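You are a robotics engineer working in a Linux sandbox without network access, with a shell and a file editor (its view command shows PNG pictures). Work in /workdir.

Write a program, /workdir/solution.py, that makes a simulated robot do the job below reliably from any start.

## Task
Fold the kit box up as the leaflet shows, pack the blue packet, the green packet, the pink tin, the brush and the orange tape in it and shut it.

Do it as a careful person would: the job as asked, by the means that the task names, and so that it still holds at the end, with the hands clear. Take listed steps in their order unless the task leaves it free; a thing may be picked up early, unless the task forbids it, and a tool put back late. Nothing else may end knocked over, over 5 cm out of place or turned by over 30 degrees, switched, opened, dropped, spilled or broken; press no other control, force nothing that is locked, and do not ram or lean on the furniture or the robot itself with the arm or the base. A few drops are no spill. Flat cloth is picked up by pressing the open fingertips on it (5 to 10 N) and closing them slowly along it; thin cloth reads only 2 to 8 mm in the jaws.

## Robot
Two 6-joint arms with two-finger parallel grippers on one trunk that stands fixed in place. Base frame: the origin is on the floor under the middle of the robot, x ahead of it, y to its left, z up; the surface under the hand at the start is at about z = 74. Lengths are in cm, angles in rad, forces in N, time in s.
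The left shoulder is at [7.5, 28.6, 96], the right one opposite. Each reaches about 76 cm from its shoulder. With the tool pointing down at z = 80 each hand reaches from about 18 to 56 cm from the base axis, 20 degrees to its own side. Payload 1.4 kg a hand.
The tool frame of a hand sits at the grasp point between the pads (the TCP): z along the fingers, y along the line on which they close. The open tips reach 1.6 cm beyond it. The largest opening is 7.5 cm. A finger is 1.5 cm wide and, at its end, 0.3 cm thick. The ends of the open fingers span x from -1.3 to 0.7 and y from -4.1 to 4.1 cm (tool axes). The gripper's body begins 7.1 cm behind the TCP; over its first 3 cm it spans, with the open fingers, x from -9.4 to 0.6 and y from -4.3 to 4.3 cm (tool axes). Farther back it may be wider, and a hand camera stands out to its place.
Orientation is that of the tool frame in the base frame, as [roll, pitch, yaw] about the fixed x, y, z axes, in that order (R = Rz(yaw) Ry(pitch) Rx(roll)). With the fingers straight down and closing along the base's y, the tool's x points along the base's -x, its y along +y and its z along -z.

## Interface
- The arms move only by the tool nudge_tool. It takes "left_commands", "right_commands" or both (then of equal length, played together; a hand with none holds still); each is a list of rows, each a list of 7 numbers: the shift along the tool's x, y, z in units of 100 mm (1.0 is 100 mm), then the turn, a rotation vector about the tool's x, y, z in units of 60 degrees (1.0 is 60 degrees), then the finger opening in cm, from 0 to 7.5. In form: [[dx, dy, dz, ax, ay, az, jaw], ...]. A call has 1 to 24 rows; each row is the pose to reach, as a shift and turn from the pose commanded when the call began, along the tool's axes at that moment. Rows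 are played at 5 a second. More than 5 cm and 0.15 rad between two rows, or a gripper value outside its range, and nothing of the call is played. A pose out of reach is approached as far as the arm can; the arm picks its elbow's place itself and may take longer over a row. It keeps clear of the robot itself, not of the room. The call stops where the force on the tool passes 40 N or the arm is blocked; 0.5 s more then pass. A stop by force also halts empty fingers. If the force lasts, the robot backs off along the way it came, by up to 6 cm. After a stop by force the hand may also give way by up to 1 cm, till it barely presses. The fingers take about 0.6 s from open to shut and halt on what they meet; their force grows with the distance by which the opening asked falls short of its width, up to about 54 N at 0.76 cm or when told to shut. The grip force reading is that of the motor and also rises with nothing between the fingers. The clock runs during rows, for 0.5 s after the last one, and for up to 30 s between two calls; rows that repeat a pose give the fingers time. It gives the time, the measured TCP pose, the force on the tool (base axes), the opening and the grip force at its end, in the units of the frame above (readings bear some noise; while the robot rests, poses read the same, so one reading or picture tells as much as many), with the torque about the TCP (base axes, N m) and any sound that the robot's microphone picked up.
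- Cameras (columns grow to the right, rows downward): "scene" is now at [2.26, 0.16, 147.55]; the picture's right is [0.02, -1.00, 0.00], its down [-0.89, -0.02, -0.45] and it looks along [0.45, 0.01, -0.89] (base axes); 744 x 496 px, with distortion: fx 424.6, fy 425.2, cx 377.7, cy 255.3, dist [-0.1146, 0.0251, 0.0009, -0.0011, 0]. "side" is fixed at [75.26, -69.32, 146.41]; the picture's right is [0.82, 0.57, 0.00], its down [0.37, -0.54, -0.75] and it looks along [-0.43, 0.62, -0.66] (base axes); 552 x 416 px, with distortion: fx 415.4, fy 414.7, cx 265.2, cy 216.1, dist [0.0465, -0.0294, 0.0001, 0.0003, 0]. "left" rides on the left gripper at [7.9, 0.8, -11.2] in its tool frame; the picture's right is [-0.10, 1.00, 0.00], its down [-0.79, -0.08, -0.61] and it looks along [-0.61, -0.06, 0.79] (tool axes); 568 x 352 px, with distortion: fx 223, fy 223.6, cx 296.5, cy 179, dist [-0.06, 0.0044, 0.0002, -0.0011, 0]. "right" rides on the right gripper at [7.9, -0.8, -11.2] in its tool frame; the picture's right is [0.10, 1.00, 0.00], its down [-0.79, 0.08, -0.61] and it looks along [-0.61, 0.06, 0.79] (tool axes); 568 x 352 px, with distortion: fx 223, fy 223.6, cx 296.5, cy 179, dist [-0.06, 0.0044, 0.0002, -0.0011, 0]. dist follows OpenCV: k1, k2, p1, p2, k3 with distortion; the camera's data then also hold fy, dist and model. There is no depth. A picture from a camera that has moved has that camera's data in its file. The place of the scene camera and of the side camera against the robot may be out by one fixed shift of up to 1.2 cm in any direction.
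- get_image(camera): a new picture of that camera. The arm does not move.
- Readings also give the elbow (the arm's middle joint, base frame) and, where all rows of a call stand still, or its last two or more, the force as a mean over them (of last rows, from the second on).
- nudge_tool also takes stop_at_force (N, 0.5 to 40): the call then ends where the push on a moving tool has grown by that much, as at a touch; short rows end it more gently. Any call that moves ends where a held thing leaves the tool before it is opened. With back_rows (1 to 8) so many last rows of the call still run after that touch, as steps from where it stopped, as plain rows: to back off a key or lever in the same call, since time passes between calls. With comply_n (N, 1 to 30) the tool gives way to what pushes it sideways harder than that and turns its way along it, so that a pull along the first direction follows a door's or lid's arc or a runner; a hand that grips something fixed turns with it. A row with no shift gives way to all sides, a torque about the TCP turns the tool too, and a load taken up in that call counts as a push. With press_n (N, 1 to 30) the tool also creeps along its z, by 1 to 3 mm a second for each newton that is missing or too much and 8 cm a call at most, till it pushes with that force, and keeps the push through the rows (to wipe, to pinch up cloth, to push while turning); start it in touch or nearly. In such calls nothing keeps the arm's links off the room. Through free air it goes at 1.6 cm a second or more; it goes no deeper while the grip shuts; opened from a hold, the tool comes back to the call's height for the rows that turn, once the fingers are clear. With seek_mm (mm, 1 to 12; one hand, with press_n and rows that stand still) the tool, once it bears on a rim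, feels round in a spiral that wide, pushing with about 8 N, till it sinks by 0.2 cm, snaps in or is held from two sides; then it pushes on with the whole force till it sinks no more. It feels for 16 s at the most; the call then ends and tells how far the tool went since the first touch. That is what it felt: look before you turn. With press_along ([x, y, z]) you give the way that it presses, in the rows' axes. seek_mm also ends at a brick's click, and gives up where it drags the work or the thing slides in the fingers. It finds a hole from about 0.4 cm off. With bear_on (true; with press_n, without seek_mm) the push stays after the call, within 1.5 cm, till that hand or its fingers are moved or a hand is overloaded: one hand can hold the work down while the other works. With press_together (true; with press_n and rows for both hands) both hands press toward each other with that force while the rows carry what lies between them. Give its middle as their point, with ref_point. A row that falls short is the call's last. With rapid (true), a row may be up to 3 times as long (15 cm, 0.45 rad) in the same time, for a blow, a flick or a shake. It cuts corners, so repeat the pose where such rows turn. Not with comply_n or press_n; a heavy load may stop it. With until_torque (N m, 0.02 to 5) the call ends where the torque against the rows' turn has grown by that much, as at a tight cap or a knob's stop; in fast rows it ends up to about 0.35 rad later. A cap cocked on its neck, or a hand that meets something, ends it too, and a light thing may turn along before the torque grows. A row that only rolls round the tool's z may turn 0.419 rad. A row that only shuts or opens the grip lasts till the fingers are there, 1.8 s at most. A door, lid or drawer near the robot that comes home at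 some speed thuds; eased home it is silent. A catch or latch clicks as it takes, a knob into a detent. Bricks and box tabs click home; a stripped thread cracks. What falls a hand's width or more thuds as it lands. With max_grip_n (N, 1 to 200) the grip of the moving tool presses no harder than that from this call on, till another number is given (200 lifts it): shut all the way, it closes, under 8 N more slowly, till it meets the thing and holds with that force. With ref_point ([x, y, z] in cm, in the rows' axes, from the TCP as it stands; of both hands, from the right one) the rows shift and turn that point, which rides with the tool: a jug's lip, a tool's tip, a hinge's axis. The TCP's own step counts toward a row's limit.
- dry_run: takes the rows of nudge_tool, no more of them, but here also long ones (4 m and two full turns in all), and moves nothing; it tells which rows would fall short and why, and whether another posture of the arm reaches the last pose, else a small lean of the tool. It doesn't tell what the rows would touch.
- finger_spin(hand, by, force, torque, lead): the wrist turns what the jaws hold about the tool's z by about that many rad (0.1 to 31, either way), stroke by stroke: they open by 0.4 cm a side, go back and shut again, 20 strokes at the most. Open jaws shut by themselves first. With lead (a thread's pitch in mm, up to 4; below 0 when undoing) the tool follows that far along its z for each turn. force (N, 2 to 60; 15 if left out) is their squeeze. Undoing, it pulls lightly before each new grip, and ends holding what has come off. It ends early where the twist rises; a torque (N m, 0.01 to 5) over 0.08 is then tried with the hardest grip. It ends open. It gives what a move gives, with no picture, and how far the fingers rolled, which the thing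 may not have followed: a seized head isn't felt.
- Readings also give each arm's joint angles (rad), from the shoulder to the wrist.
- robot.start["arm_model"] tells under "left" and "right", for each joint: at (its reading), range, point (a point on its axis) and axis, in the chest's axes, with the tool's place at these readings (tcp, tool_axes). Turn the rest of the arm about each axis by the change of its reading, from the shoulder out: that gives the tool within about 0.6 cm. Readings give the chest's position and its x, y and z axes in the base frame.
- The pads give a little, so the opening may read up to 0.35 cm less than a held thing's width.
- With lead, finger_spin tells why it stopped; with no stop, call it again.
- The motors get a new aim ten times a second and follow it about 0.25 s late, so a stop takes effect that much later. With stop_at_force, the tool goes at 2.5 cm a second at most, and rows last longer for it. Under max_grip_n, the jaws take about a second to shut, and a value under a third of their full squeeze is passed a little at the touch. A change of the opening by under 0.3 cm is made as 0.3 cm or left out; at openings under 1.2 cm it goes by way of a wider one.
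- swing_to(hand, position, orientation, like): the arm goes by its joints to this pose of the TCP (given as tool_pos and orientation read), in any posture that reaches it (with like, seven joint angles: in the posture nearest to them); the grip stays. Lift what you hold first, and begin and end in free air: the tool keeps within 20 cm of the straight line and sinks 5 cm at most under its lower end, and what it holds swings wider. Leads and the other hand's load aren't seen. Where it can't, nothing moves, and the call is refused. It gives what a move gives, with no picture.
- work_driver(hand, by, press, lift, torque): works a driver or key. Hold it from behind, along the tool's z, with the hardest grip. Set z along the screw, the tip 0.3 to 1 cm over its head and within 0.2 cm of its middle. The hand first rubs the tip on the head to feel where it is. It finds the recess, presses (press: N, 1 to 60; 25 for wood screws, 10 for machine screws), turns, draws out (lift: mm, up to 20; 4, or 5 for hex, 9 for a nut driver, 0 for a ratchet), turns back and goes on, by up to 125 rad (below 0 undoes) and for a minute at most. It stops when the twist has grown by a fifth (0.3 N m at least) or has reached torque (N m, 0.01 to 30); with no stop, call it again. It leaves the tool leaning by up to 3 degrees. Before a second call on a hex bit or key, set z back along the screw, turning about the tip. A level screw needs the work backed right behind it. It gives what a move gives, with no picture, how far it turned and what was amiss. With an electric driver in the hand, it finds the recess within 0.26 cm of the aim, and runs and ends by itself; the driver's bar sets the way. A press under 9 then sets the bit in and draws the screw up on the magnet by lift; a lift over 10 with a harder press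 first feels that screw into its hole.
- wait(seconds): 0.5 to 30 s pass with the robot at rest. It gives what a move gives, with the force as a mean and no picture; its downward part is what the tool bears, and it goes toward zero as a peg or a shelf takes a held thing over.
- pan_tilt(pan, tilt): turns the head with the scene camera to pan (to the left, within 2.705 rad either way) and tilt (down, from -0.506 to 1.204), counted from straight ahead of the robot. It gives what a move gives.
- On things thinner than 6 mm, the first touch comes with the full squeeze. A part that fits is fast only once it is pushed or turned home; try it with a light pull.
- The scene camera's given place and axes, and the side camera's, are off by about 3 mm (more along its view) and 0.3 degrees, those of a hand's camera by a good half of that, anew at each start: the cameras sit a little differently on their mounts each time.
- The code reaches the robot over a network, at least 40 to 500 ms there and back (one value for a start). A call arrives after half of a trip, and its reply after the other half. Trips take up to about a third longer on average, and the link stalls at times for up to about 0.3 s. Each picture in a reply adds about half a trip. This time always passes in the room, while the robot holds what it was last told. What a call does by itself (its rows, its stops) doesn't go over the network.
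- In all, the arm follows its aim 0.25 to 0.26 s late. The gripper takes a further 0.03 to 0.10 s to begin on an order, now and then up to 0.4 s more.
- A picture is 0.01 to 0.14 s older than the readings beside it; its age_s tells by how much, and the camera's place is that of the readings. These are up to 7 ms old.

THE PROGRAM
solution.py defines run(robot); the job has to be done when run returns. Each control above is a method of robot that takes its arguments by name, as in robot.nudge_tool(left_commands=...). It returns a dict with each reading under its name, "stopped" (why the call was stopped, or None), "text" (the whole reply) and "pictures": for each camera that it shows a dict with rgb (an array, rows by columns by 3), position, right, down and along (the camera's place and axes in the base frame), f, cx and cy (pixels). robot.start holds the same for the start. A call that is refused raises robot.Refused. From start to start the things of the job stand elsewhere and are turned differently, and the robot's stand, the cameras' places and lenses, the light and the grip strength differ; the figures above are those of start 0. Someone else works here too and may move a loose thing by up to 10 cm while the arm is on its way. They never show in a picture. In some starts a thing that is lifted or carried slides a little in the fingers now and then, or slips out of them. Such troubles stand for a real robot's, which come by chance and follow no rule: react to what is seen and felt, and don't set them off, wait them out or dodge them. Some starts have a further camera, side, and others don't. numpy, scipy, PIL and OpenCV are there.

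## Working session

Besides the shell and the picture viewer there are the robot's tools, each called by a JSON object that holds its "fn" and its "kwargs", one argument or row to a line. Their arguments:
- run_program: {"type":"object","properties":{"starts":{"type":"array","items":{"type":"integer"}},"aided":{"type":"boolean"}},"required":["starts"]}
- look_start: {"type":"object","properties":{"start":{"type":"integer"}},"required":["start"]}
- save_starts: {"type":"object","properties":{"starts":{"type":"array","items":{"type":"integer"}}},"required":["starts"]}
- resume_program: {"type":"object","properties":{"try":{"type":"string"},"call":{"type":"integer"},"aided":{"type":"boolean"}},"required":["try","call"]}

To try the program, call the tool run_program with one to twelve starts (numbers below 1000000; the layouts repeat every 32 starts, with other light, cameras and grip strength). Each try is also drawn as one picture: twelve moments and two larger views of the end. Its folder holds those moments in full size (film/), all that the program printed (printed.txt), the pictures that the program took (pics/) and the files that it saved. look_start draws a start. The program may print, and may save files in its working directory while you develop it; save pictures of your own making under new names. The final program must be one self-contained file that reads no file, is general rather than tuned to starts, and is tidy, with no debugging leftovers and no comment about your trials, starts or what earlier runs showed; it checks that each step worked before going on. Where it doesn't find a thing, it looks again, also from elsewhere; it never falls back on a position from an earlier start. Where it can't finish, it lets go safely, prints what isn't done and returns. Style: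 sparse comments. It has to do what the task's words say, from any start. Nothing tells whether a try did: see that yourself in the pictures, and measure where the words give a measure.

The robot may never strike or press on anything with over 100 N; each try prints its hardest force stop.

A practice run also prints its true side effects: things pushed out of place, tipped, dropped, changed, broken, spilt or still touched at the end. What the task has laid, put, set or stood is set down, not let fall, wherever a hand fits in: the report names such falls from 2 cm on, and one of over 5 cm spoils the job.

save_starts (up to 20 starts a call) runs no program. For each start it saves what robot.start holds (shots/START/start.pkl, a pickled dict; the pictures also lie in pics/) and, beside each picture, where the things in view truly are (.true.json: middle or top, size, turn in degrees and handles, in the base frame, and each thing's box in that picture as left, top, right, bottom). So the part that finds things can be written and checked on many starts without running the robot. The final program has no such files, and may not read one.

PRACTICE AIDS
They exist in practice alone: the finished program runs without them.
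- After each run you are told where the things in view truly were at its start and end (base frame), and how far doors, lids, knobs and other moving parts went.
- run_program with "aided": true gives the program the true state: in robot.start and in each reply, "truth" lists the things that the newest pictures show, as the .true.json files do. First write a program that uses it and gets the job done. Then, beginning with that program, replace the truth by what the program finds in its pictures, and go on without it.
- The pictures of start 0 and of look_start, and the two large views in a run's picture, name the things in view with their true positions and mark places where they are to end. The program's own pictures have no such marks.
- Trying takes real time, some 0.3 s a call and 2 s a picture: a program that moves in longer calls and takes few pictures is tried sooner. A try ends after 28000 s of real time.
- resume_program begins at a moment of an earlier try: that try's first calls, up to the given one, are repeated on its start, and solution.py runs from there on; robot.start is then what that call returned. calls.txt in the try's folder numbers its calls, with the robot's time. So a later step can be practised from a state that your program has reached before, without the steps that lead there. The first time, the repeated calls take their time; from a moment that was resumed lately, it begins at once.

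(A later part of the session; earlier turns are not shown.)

View /workdir/v/a.png

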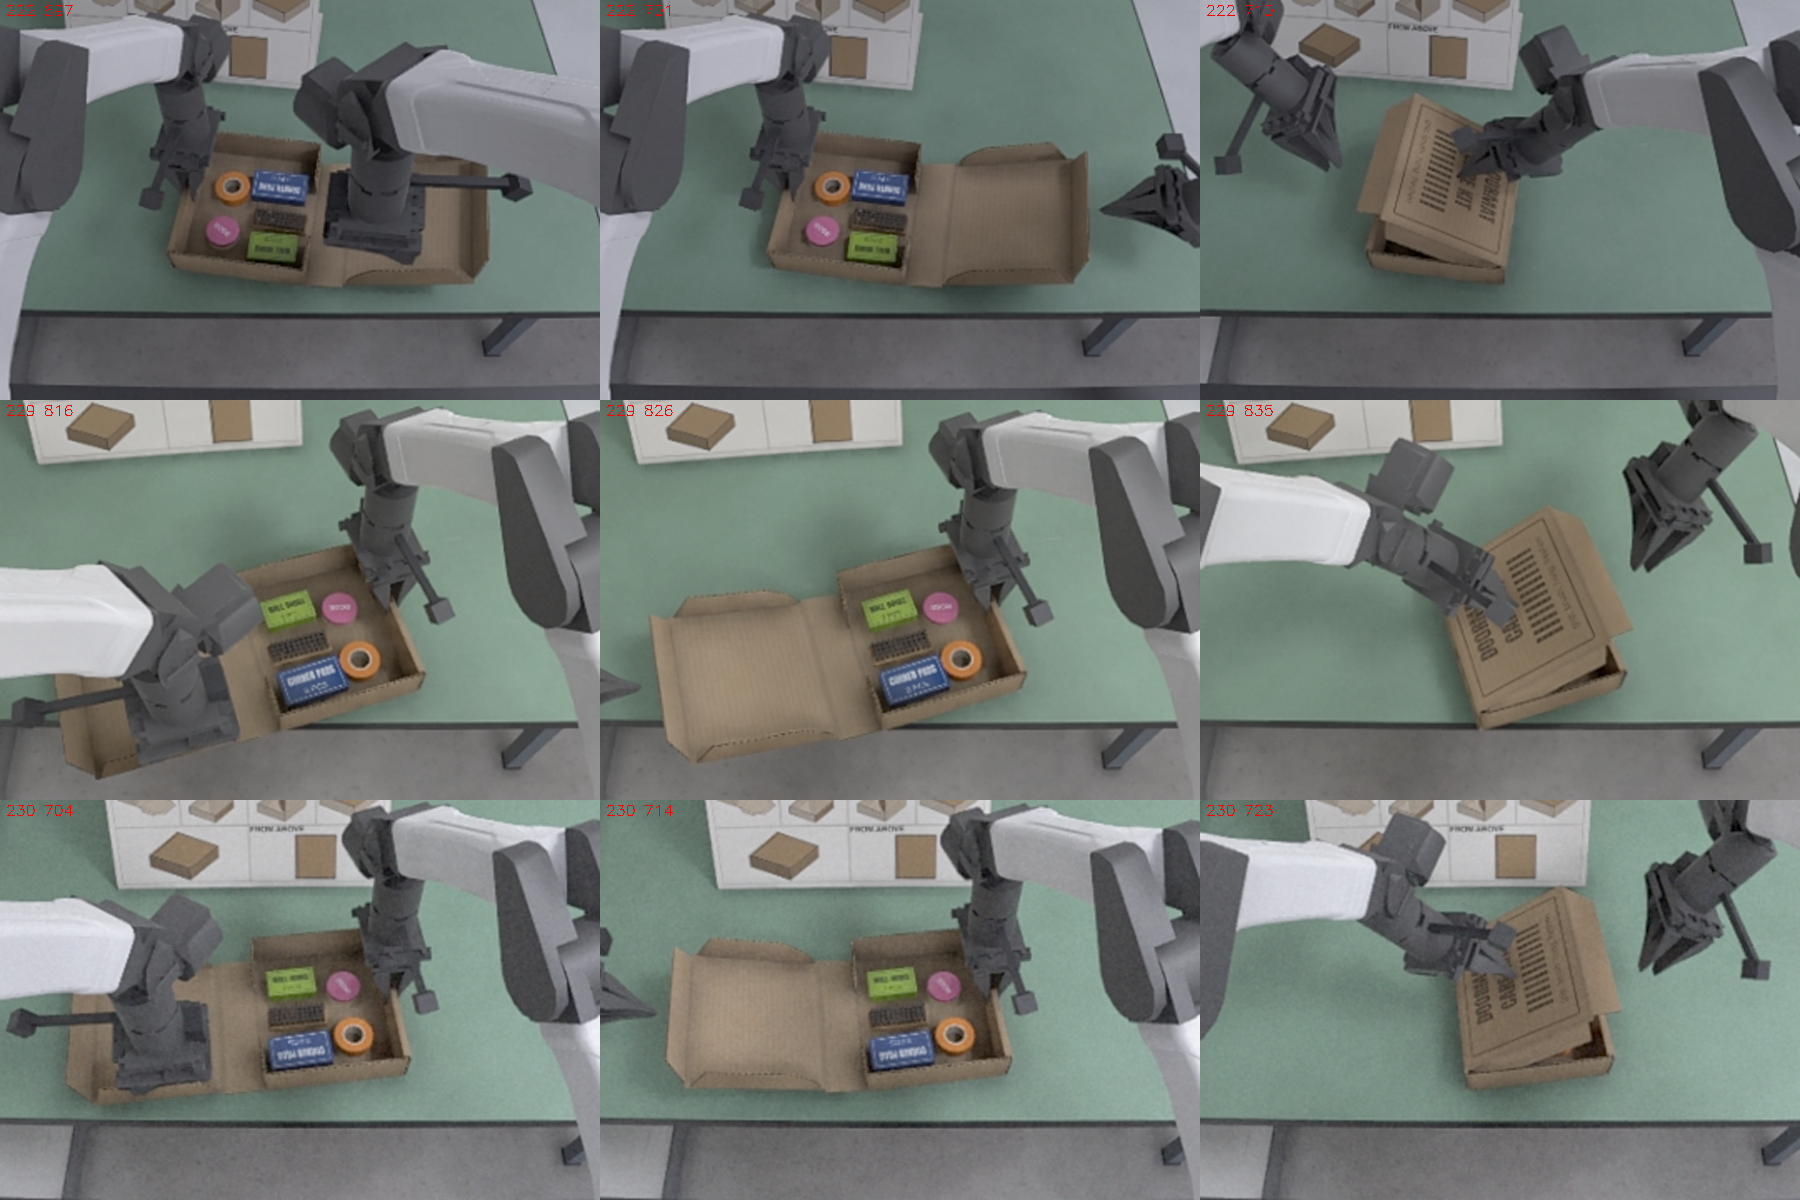

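View /workdir/v/b.png

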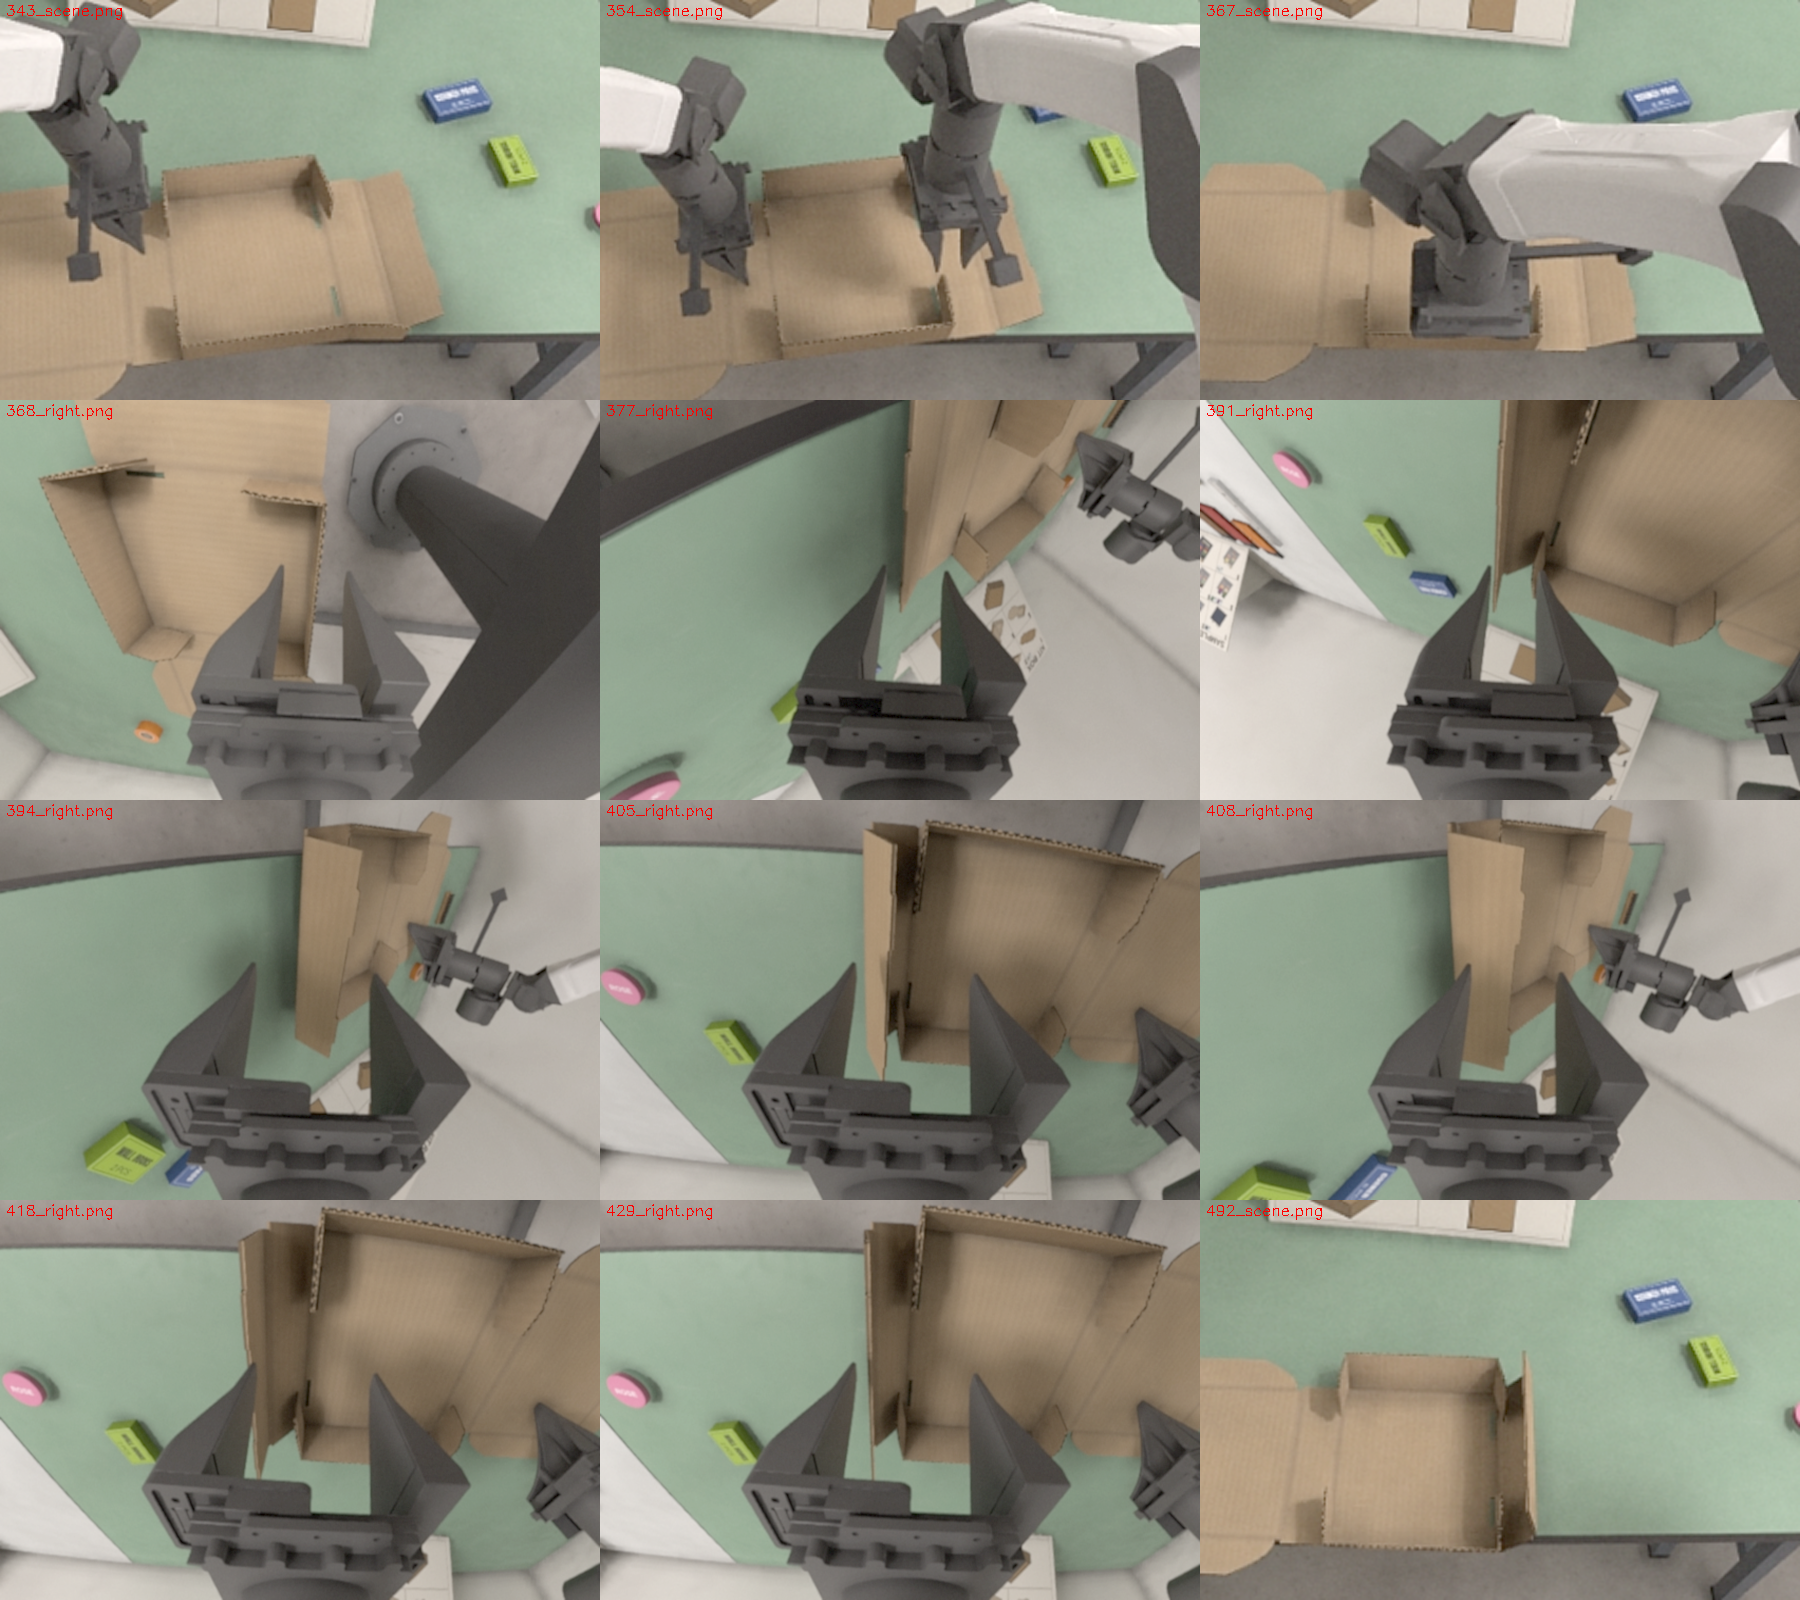

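```bash
cd /workdir; python3 - <<'E'
import cv2,glob,numpy as np
ims=[]
for n in (372,376,390,393,404,407,417,420,428,439,461,474):
    f=glob.glob(f'runs/147_start228/pics/{n}_*.png')[0]; im=cv2.imread(f)[180:330,270:495]
    im=cv2.resize(im,(600,400),interpolation=cv2.INTER_CUBIC); im=np.clip(255*(im/255.)**.8,0,255).astype(np.uint8); cv2.putText(im,f'{n}',(5,15),0,.5,(0,0,255),1); ims.append(im)
cv2.imwrite('v/a.png',np.vstack([np.hstack(ims[i:i+3]) for i in range(0,12,3)]))
E
grep -n "" runs/147_start228/calls.txt | sed -n 355,415p | cut -d: -f2 | tr '\n' ';'; grep -h -B1 -A3 "tucked.*False" runs/1[23]*/log.txt | cut -c1-200 | head -70
```

```text
355 722.8 s nudge_tool;356 724.6 s nudge_tool;357 725.8 s nudge_tool;358 727.0 s nudge_tool;359 728.1 s nudge_tool;360 730.2 s nudge_tool;361 731.6 s nudge_tool;362 732.8 s nudge_tool;363 738.3 s nudge_tool;364 742.5 s nudge_tool;365 744.5 s nudge_tool;366 747.5 s nudge_tool;367 747.6 s get_image;368 747.9 s get_image;369 752.8 s nudge_tool;370 752.9 s get_image;371 753.1 s get_image;372 755.5 s nudge_tool;373 758.6 s nudge_tool;374 763.2 s nudge_tool;375 766.1 s nudge_tool;376 767.1 s nudge_tool;377 768.1 s nudge_tool;378 769.1 s nudge_tool;379 770.8 s nudge_tool;380 772.2 s nudge_tool;381 772.3 s get_image;382 772.5 s get_image;383 776.3 s nudge_tool;384 776.4 s get_image;385 776.7 s get_image;386 779.6 s nudge_tool;387 782.2 s nudge_tool;388 783.3 s nudge_tool;389 784.1 s nudge_tool;390 788.3 s nudge_tool;391 789.5 s nudge_tool;392 791.1 s nudge_tool;393 792.8 s nudge_tool;394 792.9 s get_image;395 793.1 s get_image;396 797.5 s nudge_tool;397 797.6 s get_image;398 797.8 s get_image;399 800.5 s nudge_tool;400 803.6 s nudge_tool;401 808.2 s nudge_tool;402 809.6 s nudge_tool;403 811.4 s nudge_tool;404 812.9 s nudge_tool;405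 813.0 s get_image;406 813.2 s get_image;407 817.2 s nudge_tool;408 817.3 s get_image;409 817.5 s get_image;410 820.1 s nudge_tool;411 822.6 s nudge_tool;412 826.9 s nudge_tool;413 827.9 s nudge_tool;414 829.5 s nudge_tool;415 831.1 s nudge_tool;384 up 1.56 f90 t69.7 s178.5
394 852s tucked r m3.3 False | [38. -5. 16.]   fro 49/52 top 52/40 inn 111/111 fe+ 86~90 s- 85/88
400 tuck [-3.  -8.8  4.4] 3.24 50.5 f75 t11.8 s116.8
401 rock 0.0 f66 t26.9 s111.1
406 877s tucked r m1.5 False | [38. -5. 16.]   top 58/26 inn 101/97
412 tuck [-3.2 -9.1  4.5] 2.52 51.2 f75 t11.6 s120.2
413 rock 1.0 f90 t1.2 s125.0
414 stroke 0.8 [-3.5 -8.5  4.8] 26.31 f91 t3.7 s128.8
--
436 tuck [-3.3 -8.6  5.1] 0.0 39.5 f91 t44.6 s104.4
441 950s tucked r m2.8 False | [38. -5. 14.]   fro 46/52 top 52/22 inn 99/96 s- 83/83 fe- 98/89
447 tuck [-3.1 -8.3  5.1] 0.0 39.4 f92 t44.2 s98.1
452 972s tucked r m2.7 False | [38. -5. 14.]   
    458 stopped in row 10 (right hand): the force on the tool passed its limit at 40 N (the readings are from after the stop); the commanded pose is now the measured one
rolling the front wall over: the right arm stopped in row 10 (right hand): the force on the tool passed its limit at 40 N (the readings are from after the stop); the commanded pose is now the measured
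469 1006s review None | [37. -4. 12.]   fro 36/52 top 74/19 inn 115/98 s- 75/83
--
522 up 1.68 f84 t29.4 s125.9
532 1137s tucked r m3.1 False | [33. -5.  4.]   fro 48/53 top 51/21
538 tuck [-3.4 -8.3  4.7] 0.84 50.9 f90 t16.0 s141.8
539 stroke 0.68 [-3.6 -8.4  4.7] 27.31 f90 t21.7 s149.8
540 up 1.68 f85 t25.3 s124.9
--
547 up 1.68 f85 t30.6 s125.5
557 1188s tucked r m2.9 False | [33. -5.  4.]   fe+ 83/85 fe- 89/87
563 tuck [-3.4 -8.5  4.7] 0.8 51.3 f90 t15.7 s142.9
564 stroke 0.68 [-3.6 -8.5  4.8] 27.78 f90 t21.6 s149.8
565 up 1.68 f85 t24.9 s125.2
--
572 up 1.68 f85 t28.7 s125.3
582 1241s tucked r m2.9 False | [33. -5.  3.]   
588 tuck [-3.5 -8.4  4.7] 0.8 51.2 f90 t15.5 s144.4
589 stroke 0.68 [-3.7 -8.5  4.8] 27.44 f90 t22.9 s151.4
590 up 1.68 f85 t26.2 s125.1
--
603 up 1.68 f84 t28.6 s125.0
613 1306s tucked r m2.8 False | [33. -5.  3.]   
619 tuck [-3.3 -7.9  4.8] 1.84 50.4 f91 t2.4 s107.1
620 rock 0.72 f90 t18.3 s147.9
621 stroke 0.64 [-3.6 -8.5  4.8] 27.32 f90 t26.8 s155.1
--
629 up 1.68 f85 t28.3 s125.5
639 1361s tucked r m2.8 False | [33. -5.  2.]   
645 tuck [-3.3 -8.4  4.8] 0.88 51.4 f90 t13.3 s137.3
646 stroke 0.72 [-3.6 -8.4  4.7] 27.55 f90 t21.1 s149.2
647 up 1.68 f85 t25.6 s124.6
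--
657 up 1.64 f90 t46.1 s162.1
667 1422s tucked r m2.8 False | [33. -5.  2.]   top 51/27 inn 108/106
Traceback (most recent call last):
  File "solution.py", line 2305, in run
    try: f()
--
392 up 1.61 f90 t56.5 s167.7
402 886s tucked r m1.5 False | [39. -3.  9.] [-0.4 -0.3  0.4]  fro 45/51 top 55/32 inn 108/104 s+ 86~84 fe+ 80/89 s- 83/87
408 tuck [-3.9 -8.9  0.9] 0.85 59.9 f90 t59.8 s179.5
409 stroke 0.85 [-0.8 -9.2 -0.2] 16.2 f90 t60.2 s179.6
410 up 1.47 f90 t59.3 s173.1
--
390 rock 4.06 f85 t0.8 s123.8
395 853s tucked r m1.8 False | [39. -2.  5.]   top 63/18 inn 100/91 fe+ 91/84
401 tuck [-2.5 -8.7  0.4] 4.58 60.0 f68 t15.1 s104.4
402 rock 4.58 f67 t17.3 s107.0
403 rock 4.58 f67 t17.4 s106.9
--
408 rock 4.58 f67 t17.2 s106.9
413 891s tucked r m2.0 False | [40. -3.  6.]   s+ 82/82 fe+ 93/81
419 tuck [-2.7 -8.7  0.3] 0.84 59.9 f91 t57.3 s179.3
420 stroke 0.84 [-0.6 -9.4  1. ] 18.96 f90 t58.6 s179.4
    421 stopped in row 1 (left hand): the force on the tool passed its limit at 40 N (the readings are from after the stop); the commanded pose is now the measured one
```

View /workdir/v/a.png

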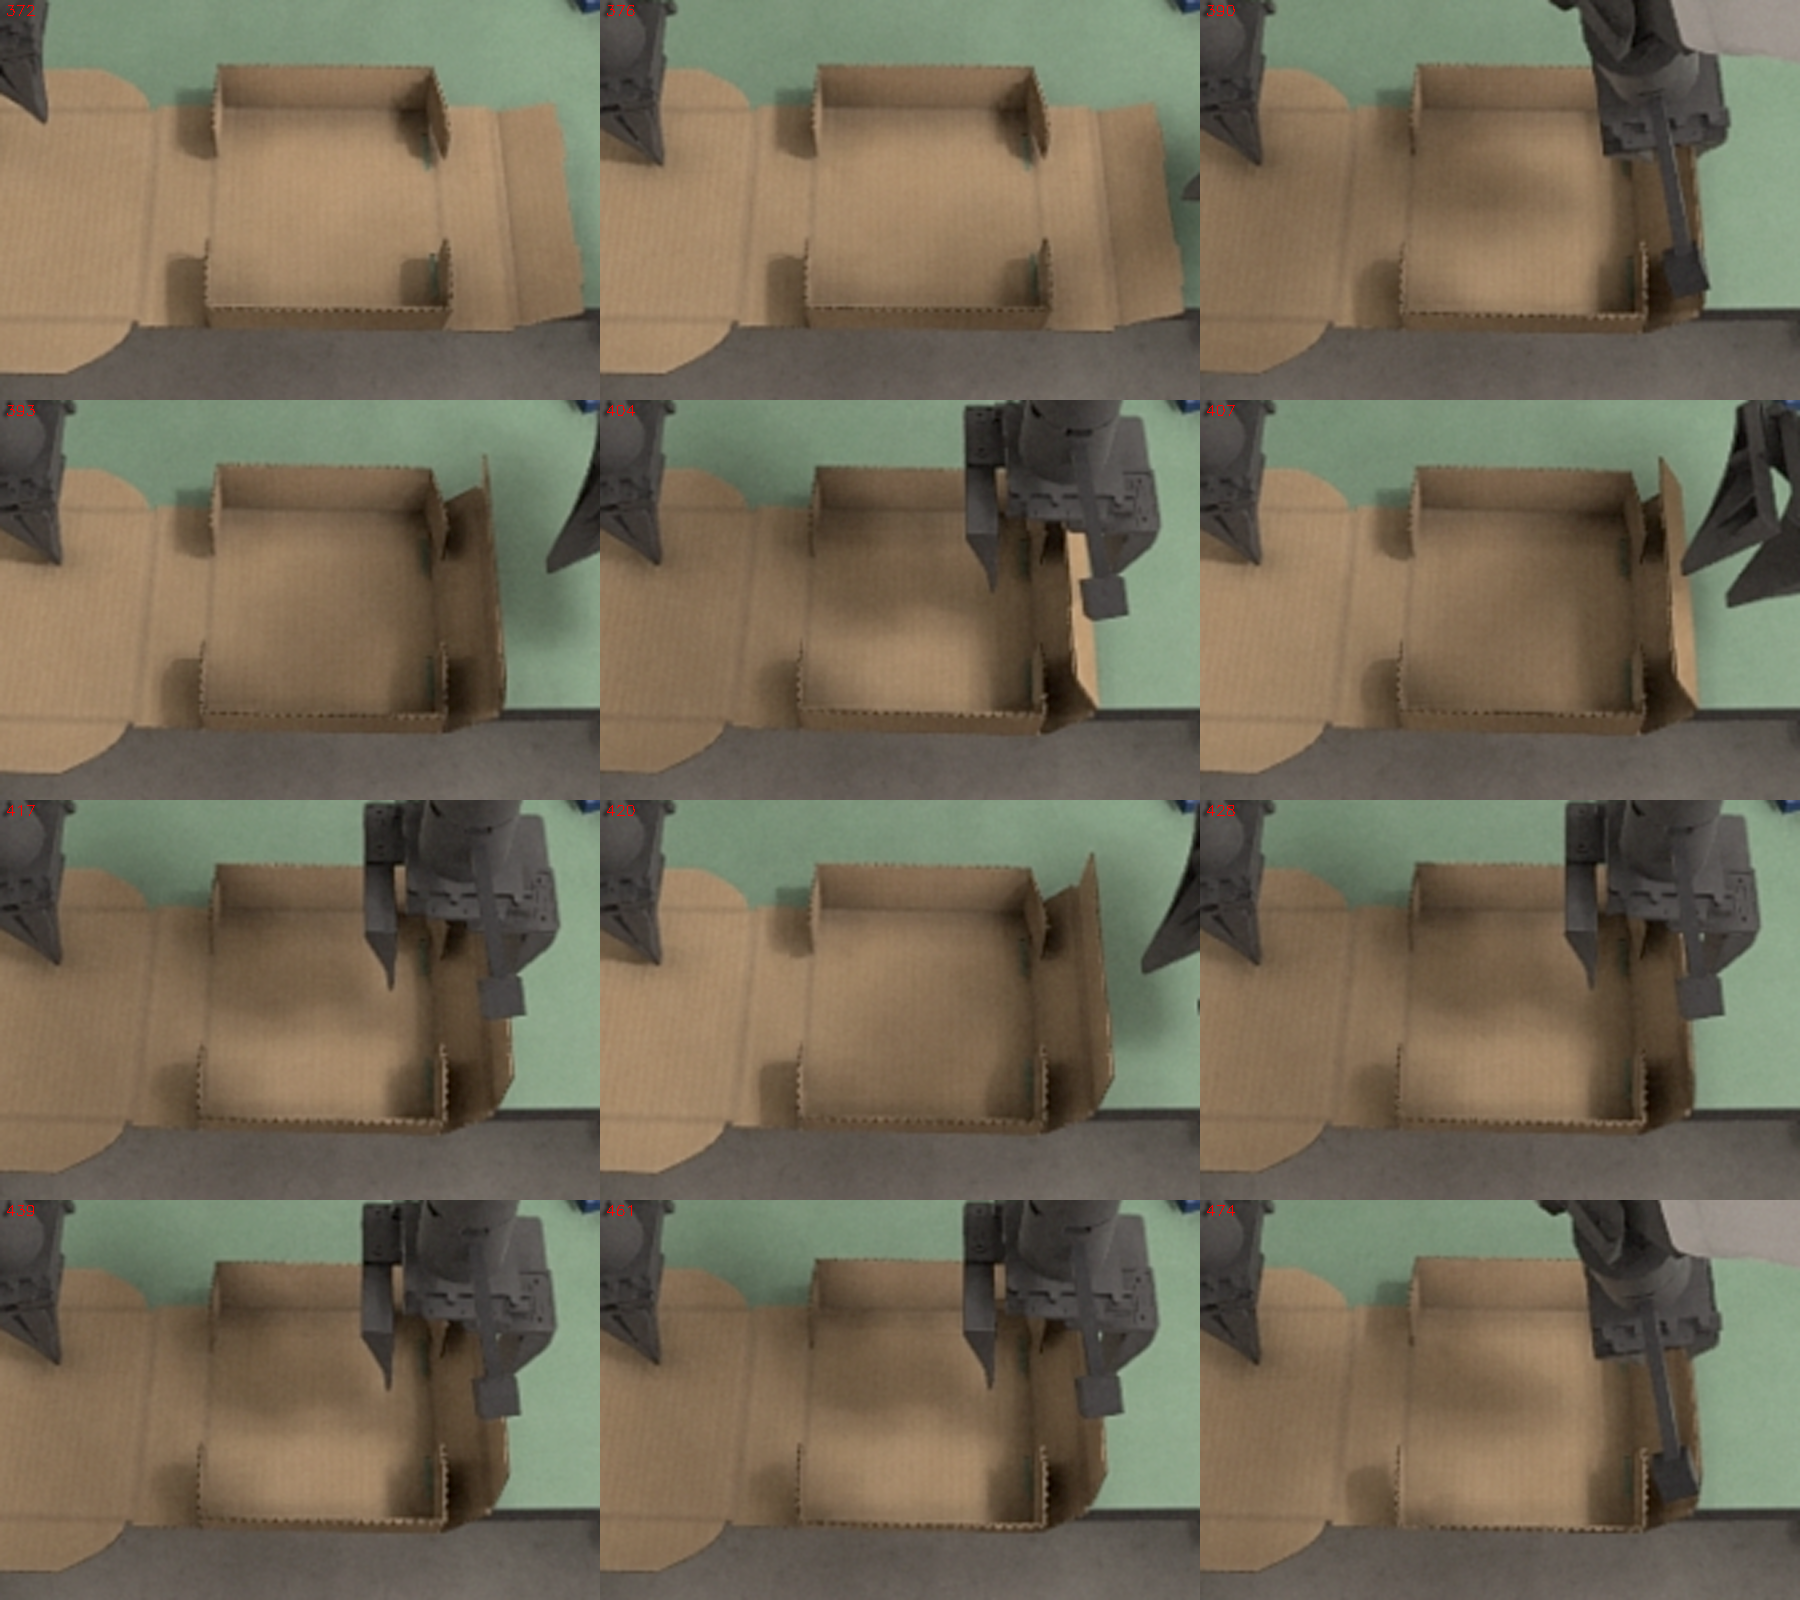

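```bash
cd /workdir && cmp solution.py /tmp/final_D.py && echo same && python3 -m py_compile solution.py && echo compiles && wc -l solution.py && grep -nE "open\(|pickle|np\.load|imread|imwrite|truth" solution.py | head
```

```text
same
compiles
2395 solution.py
```

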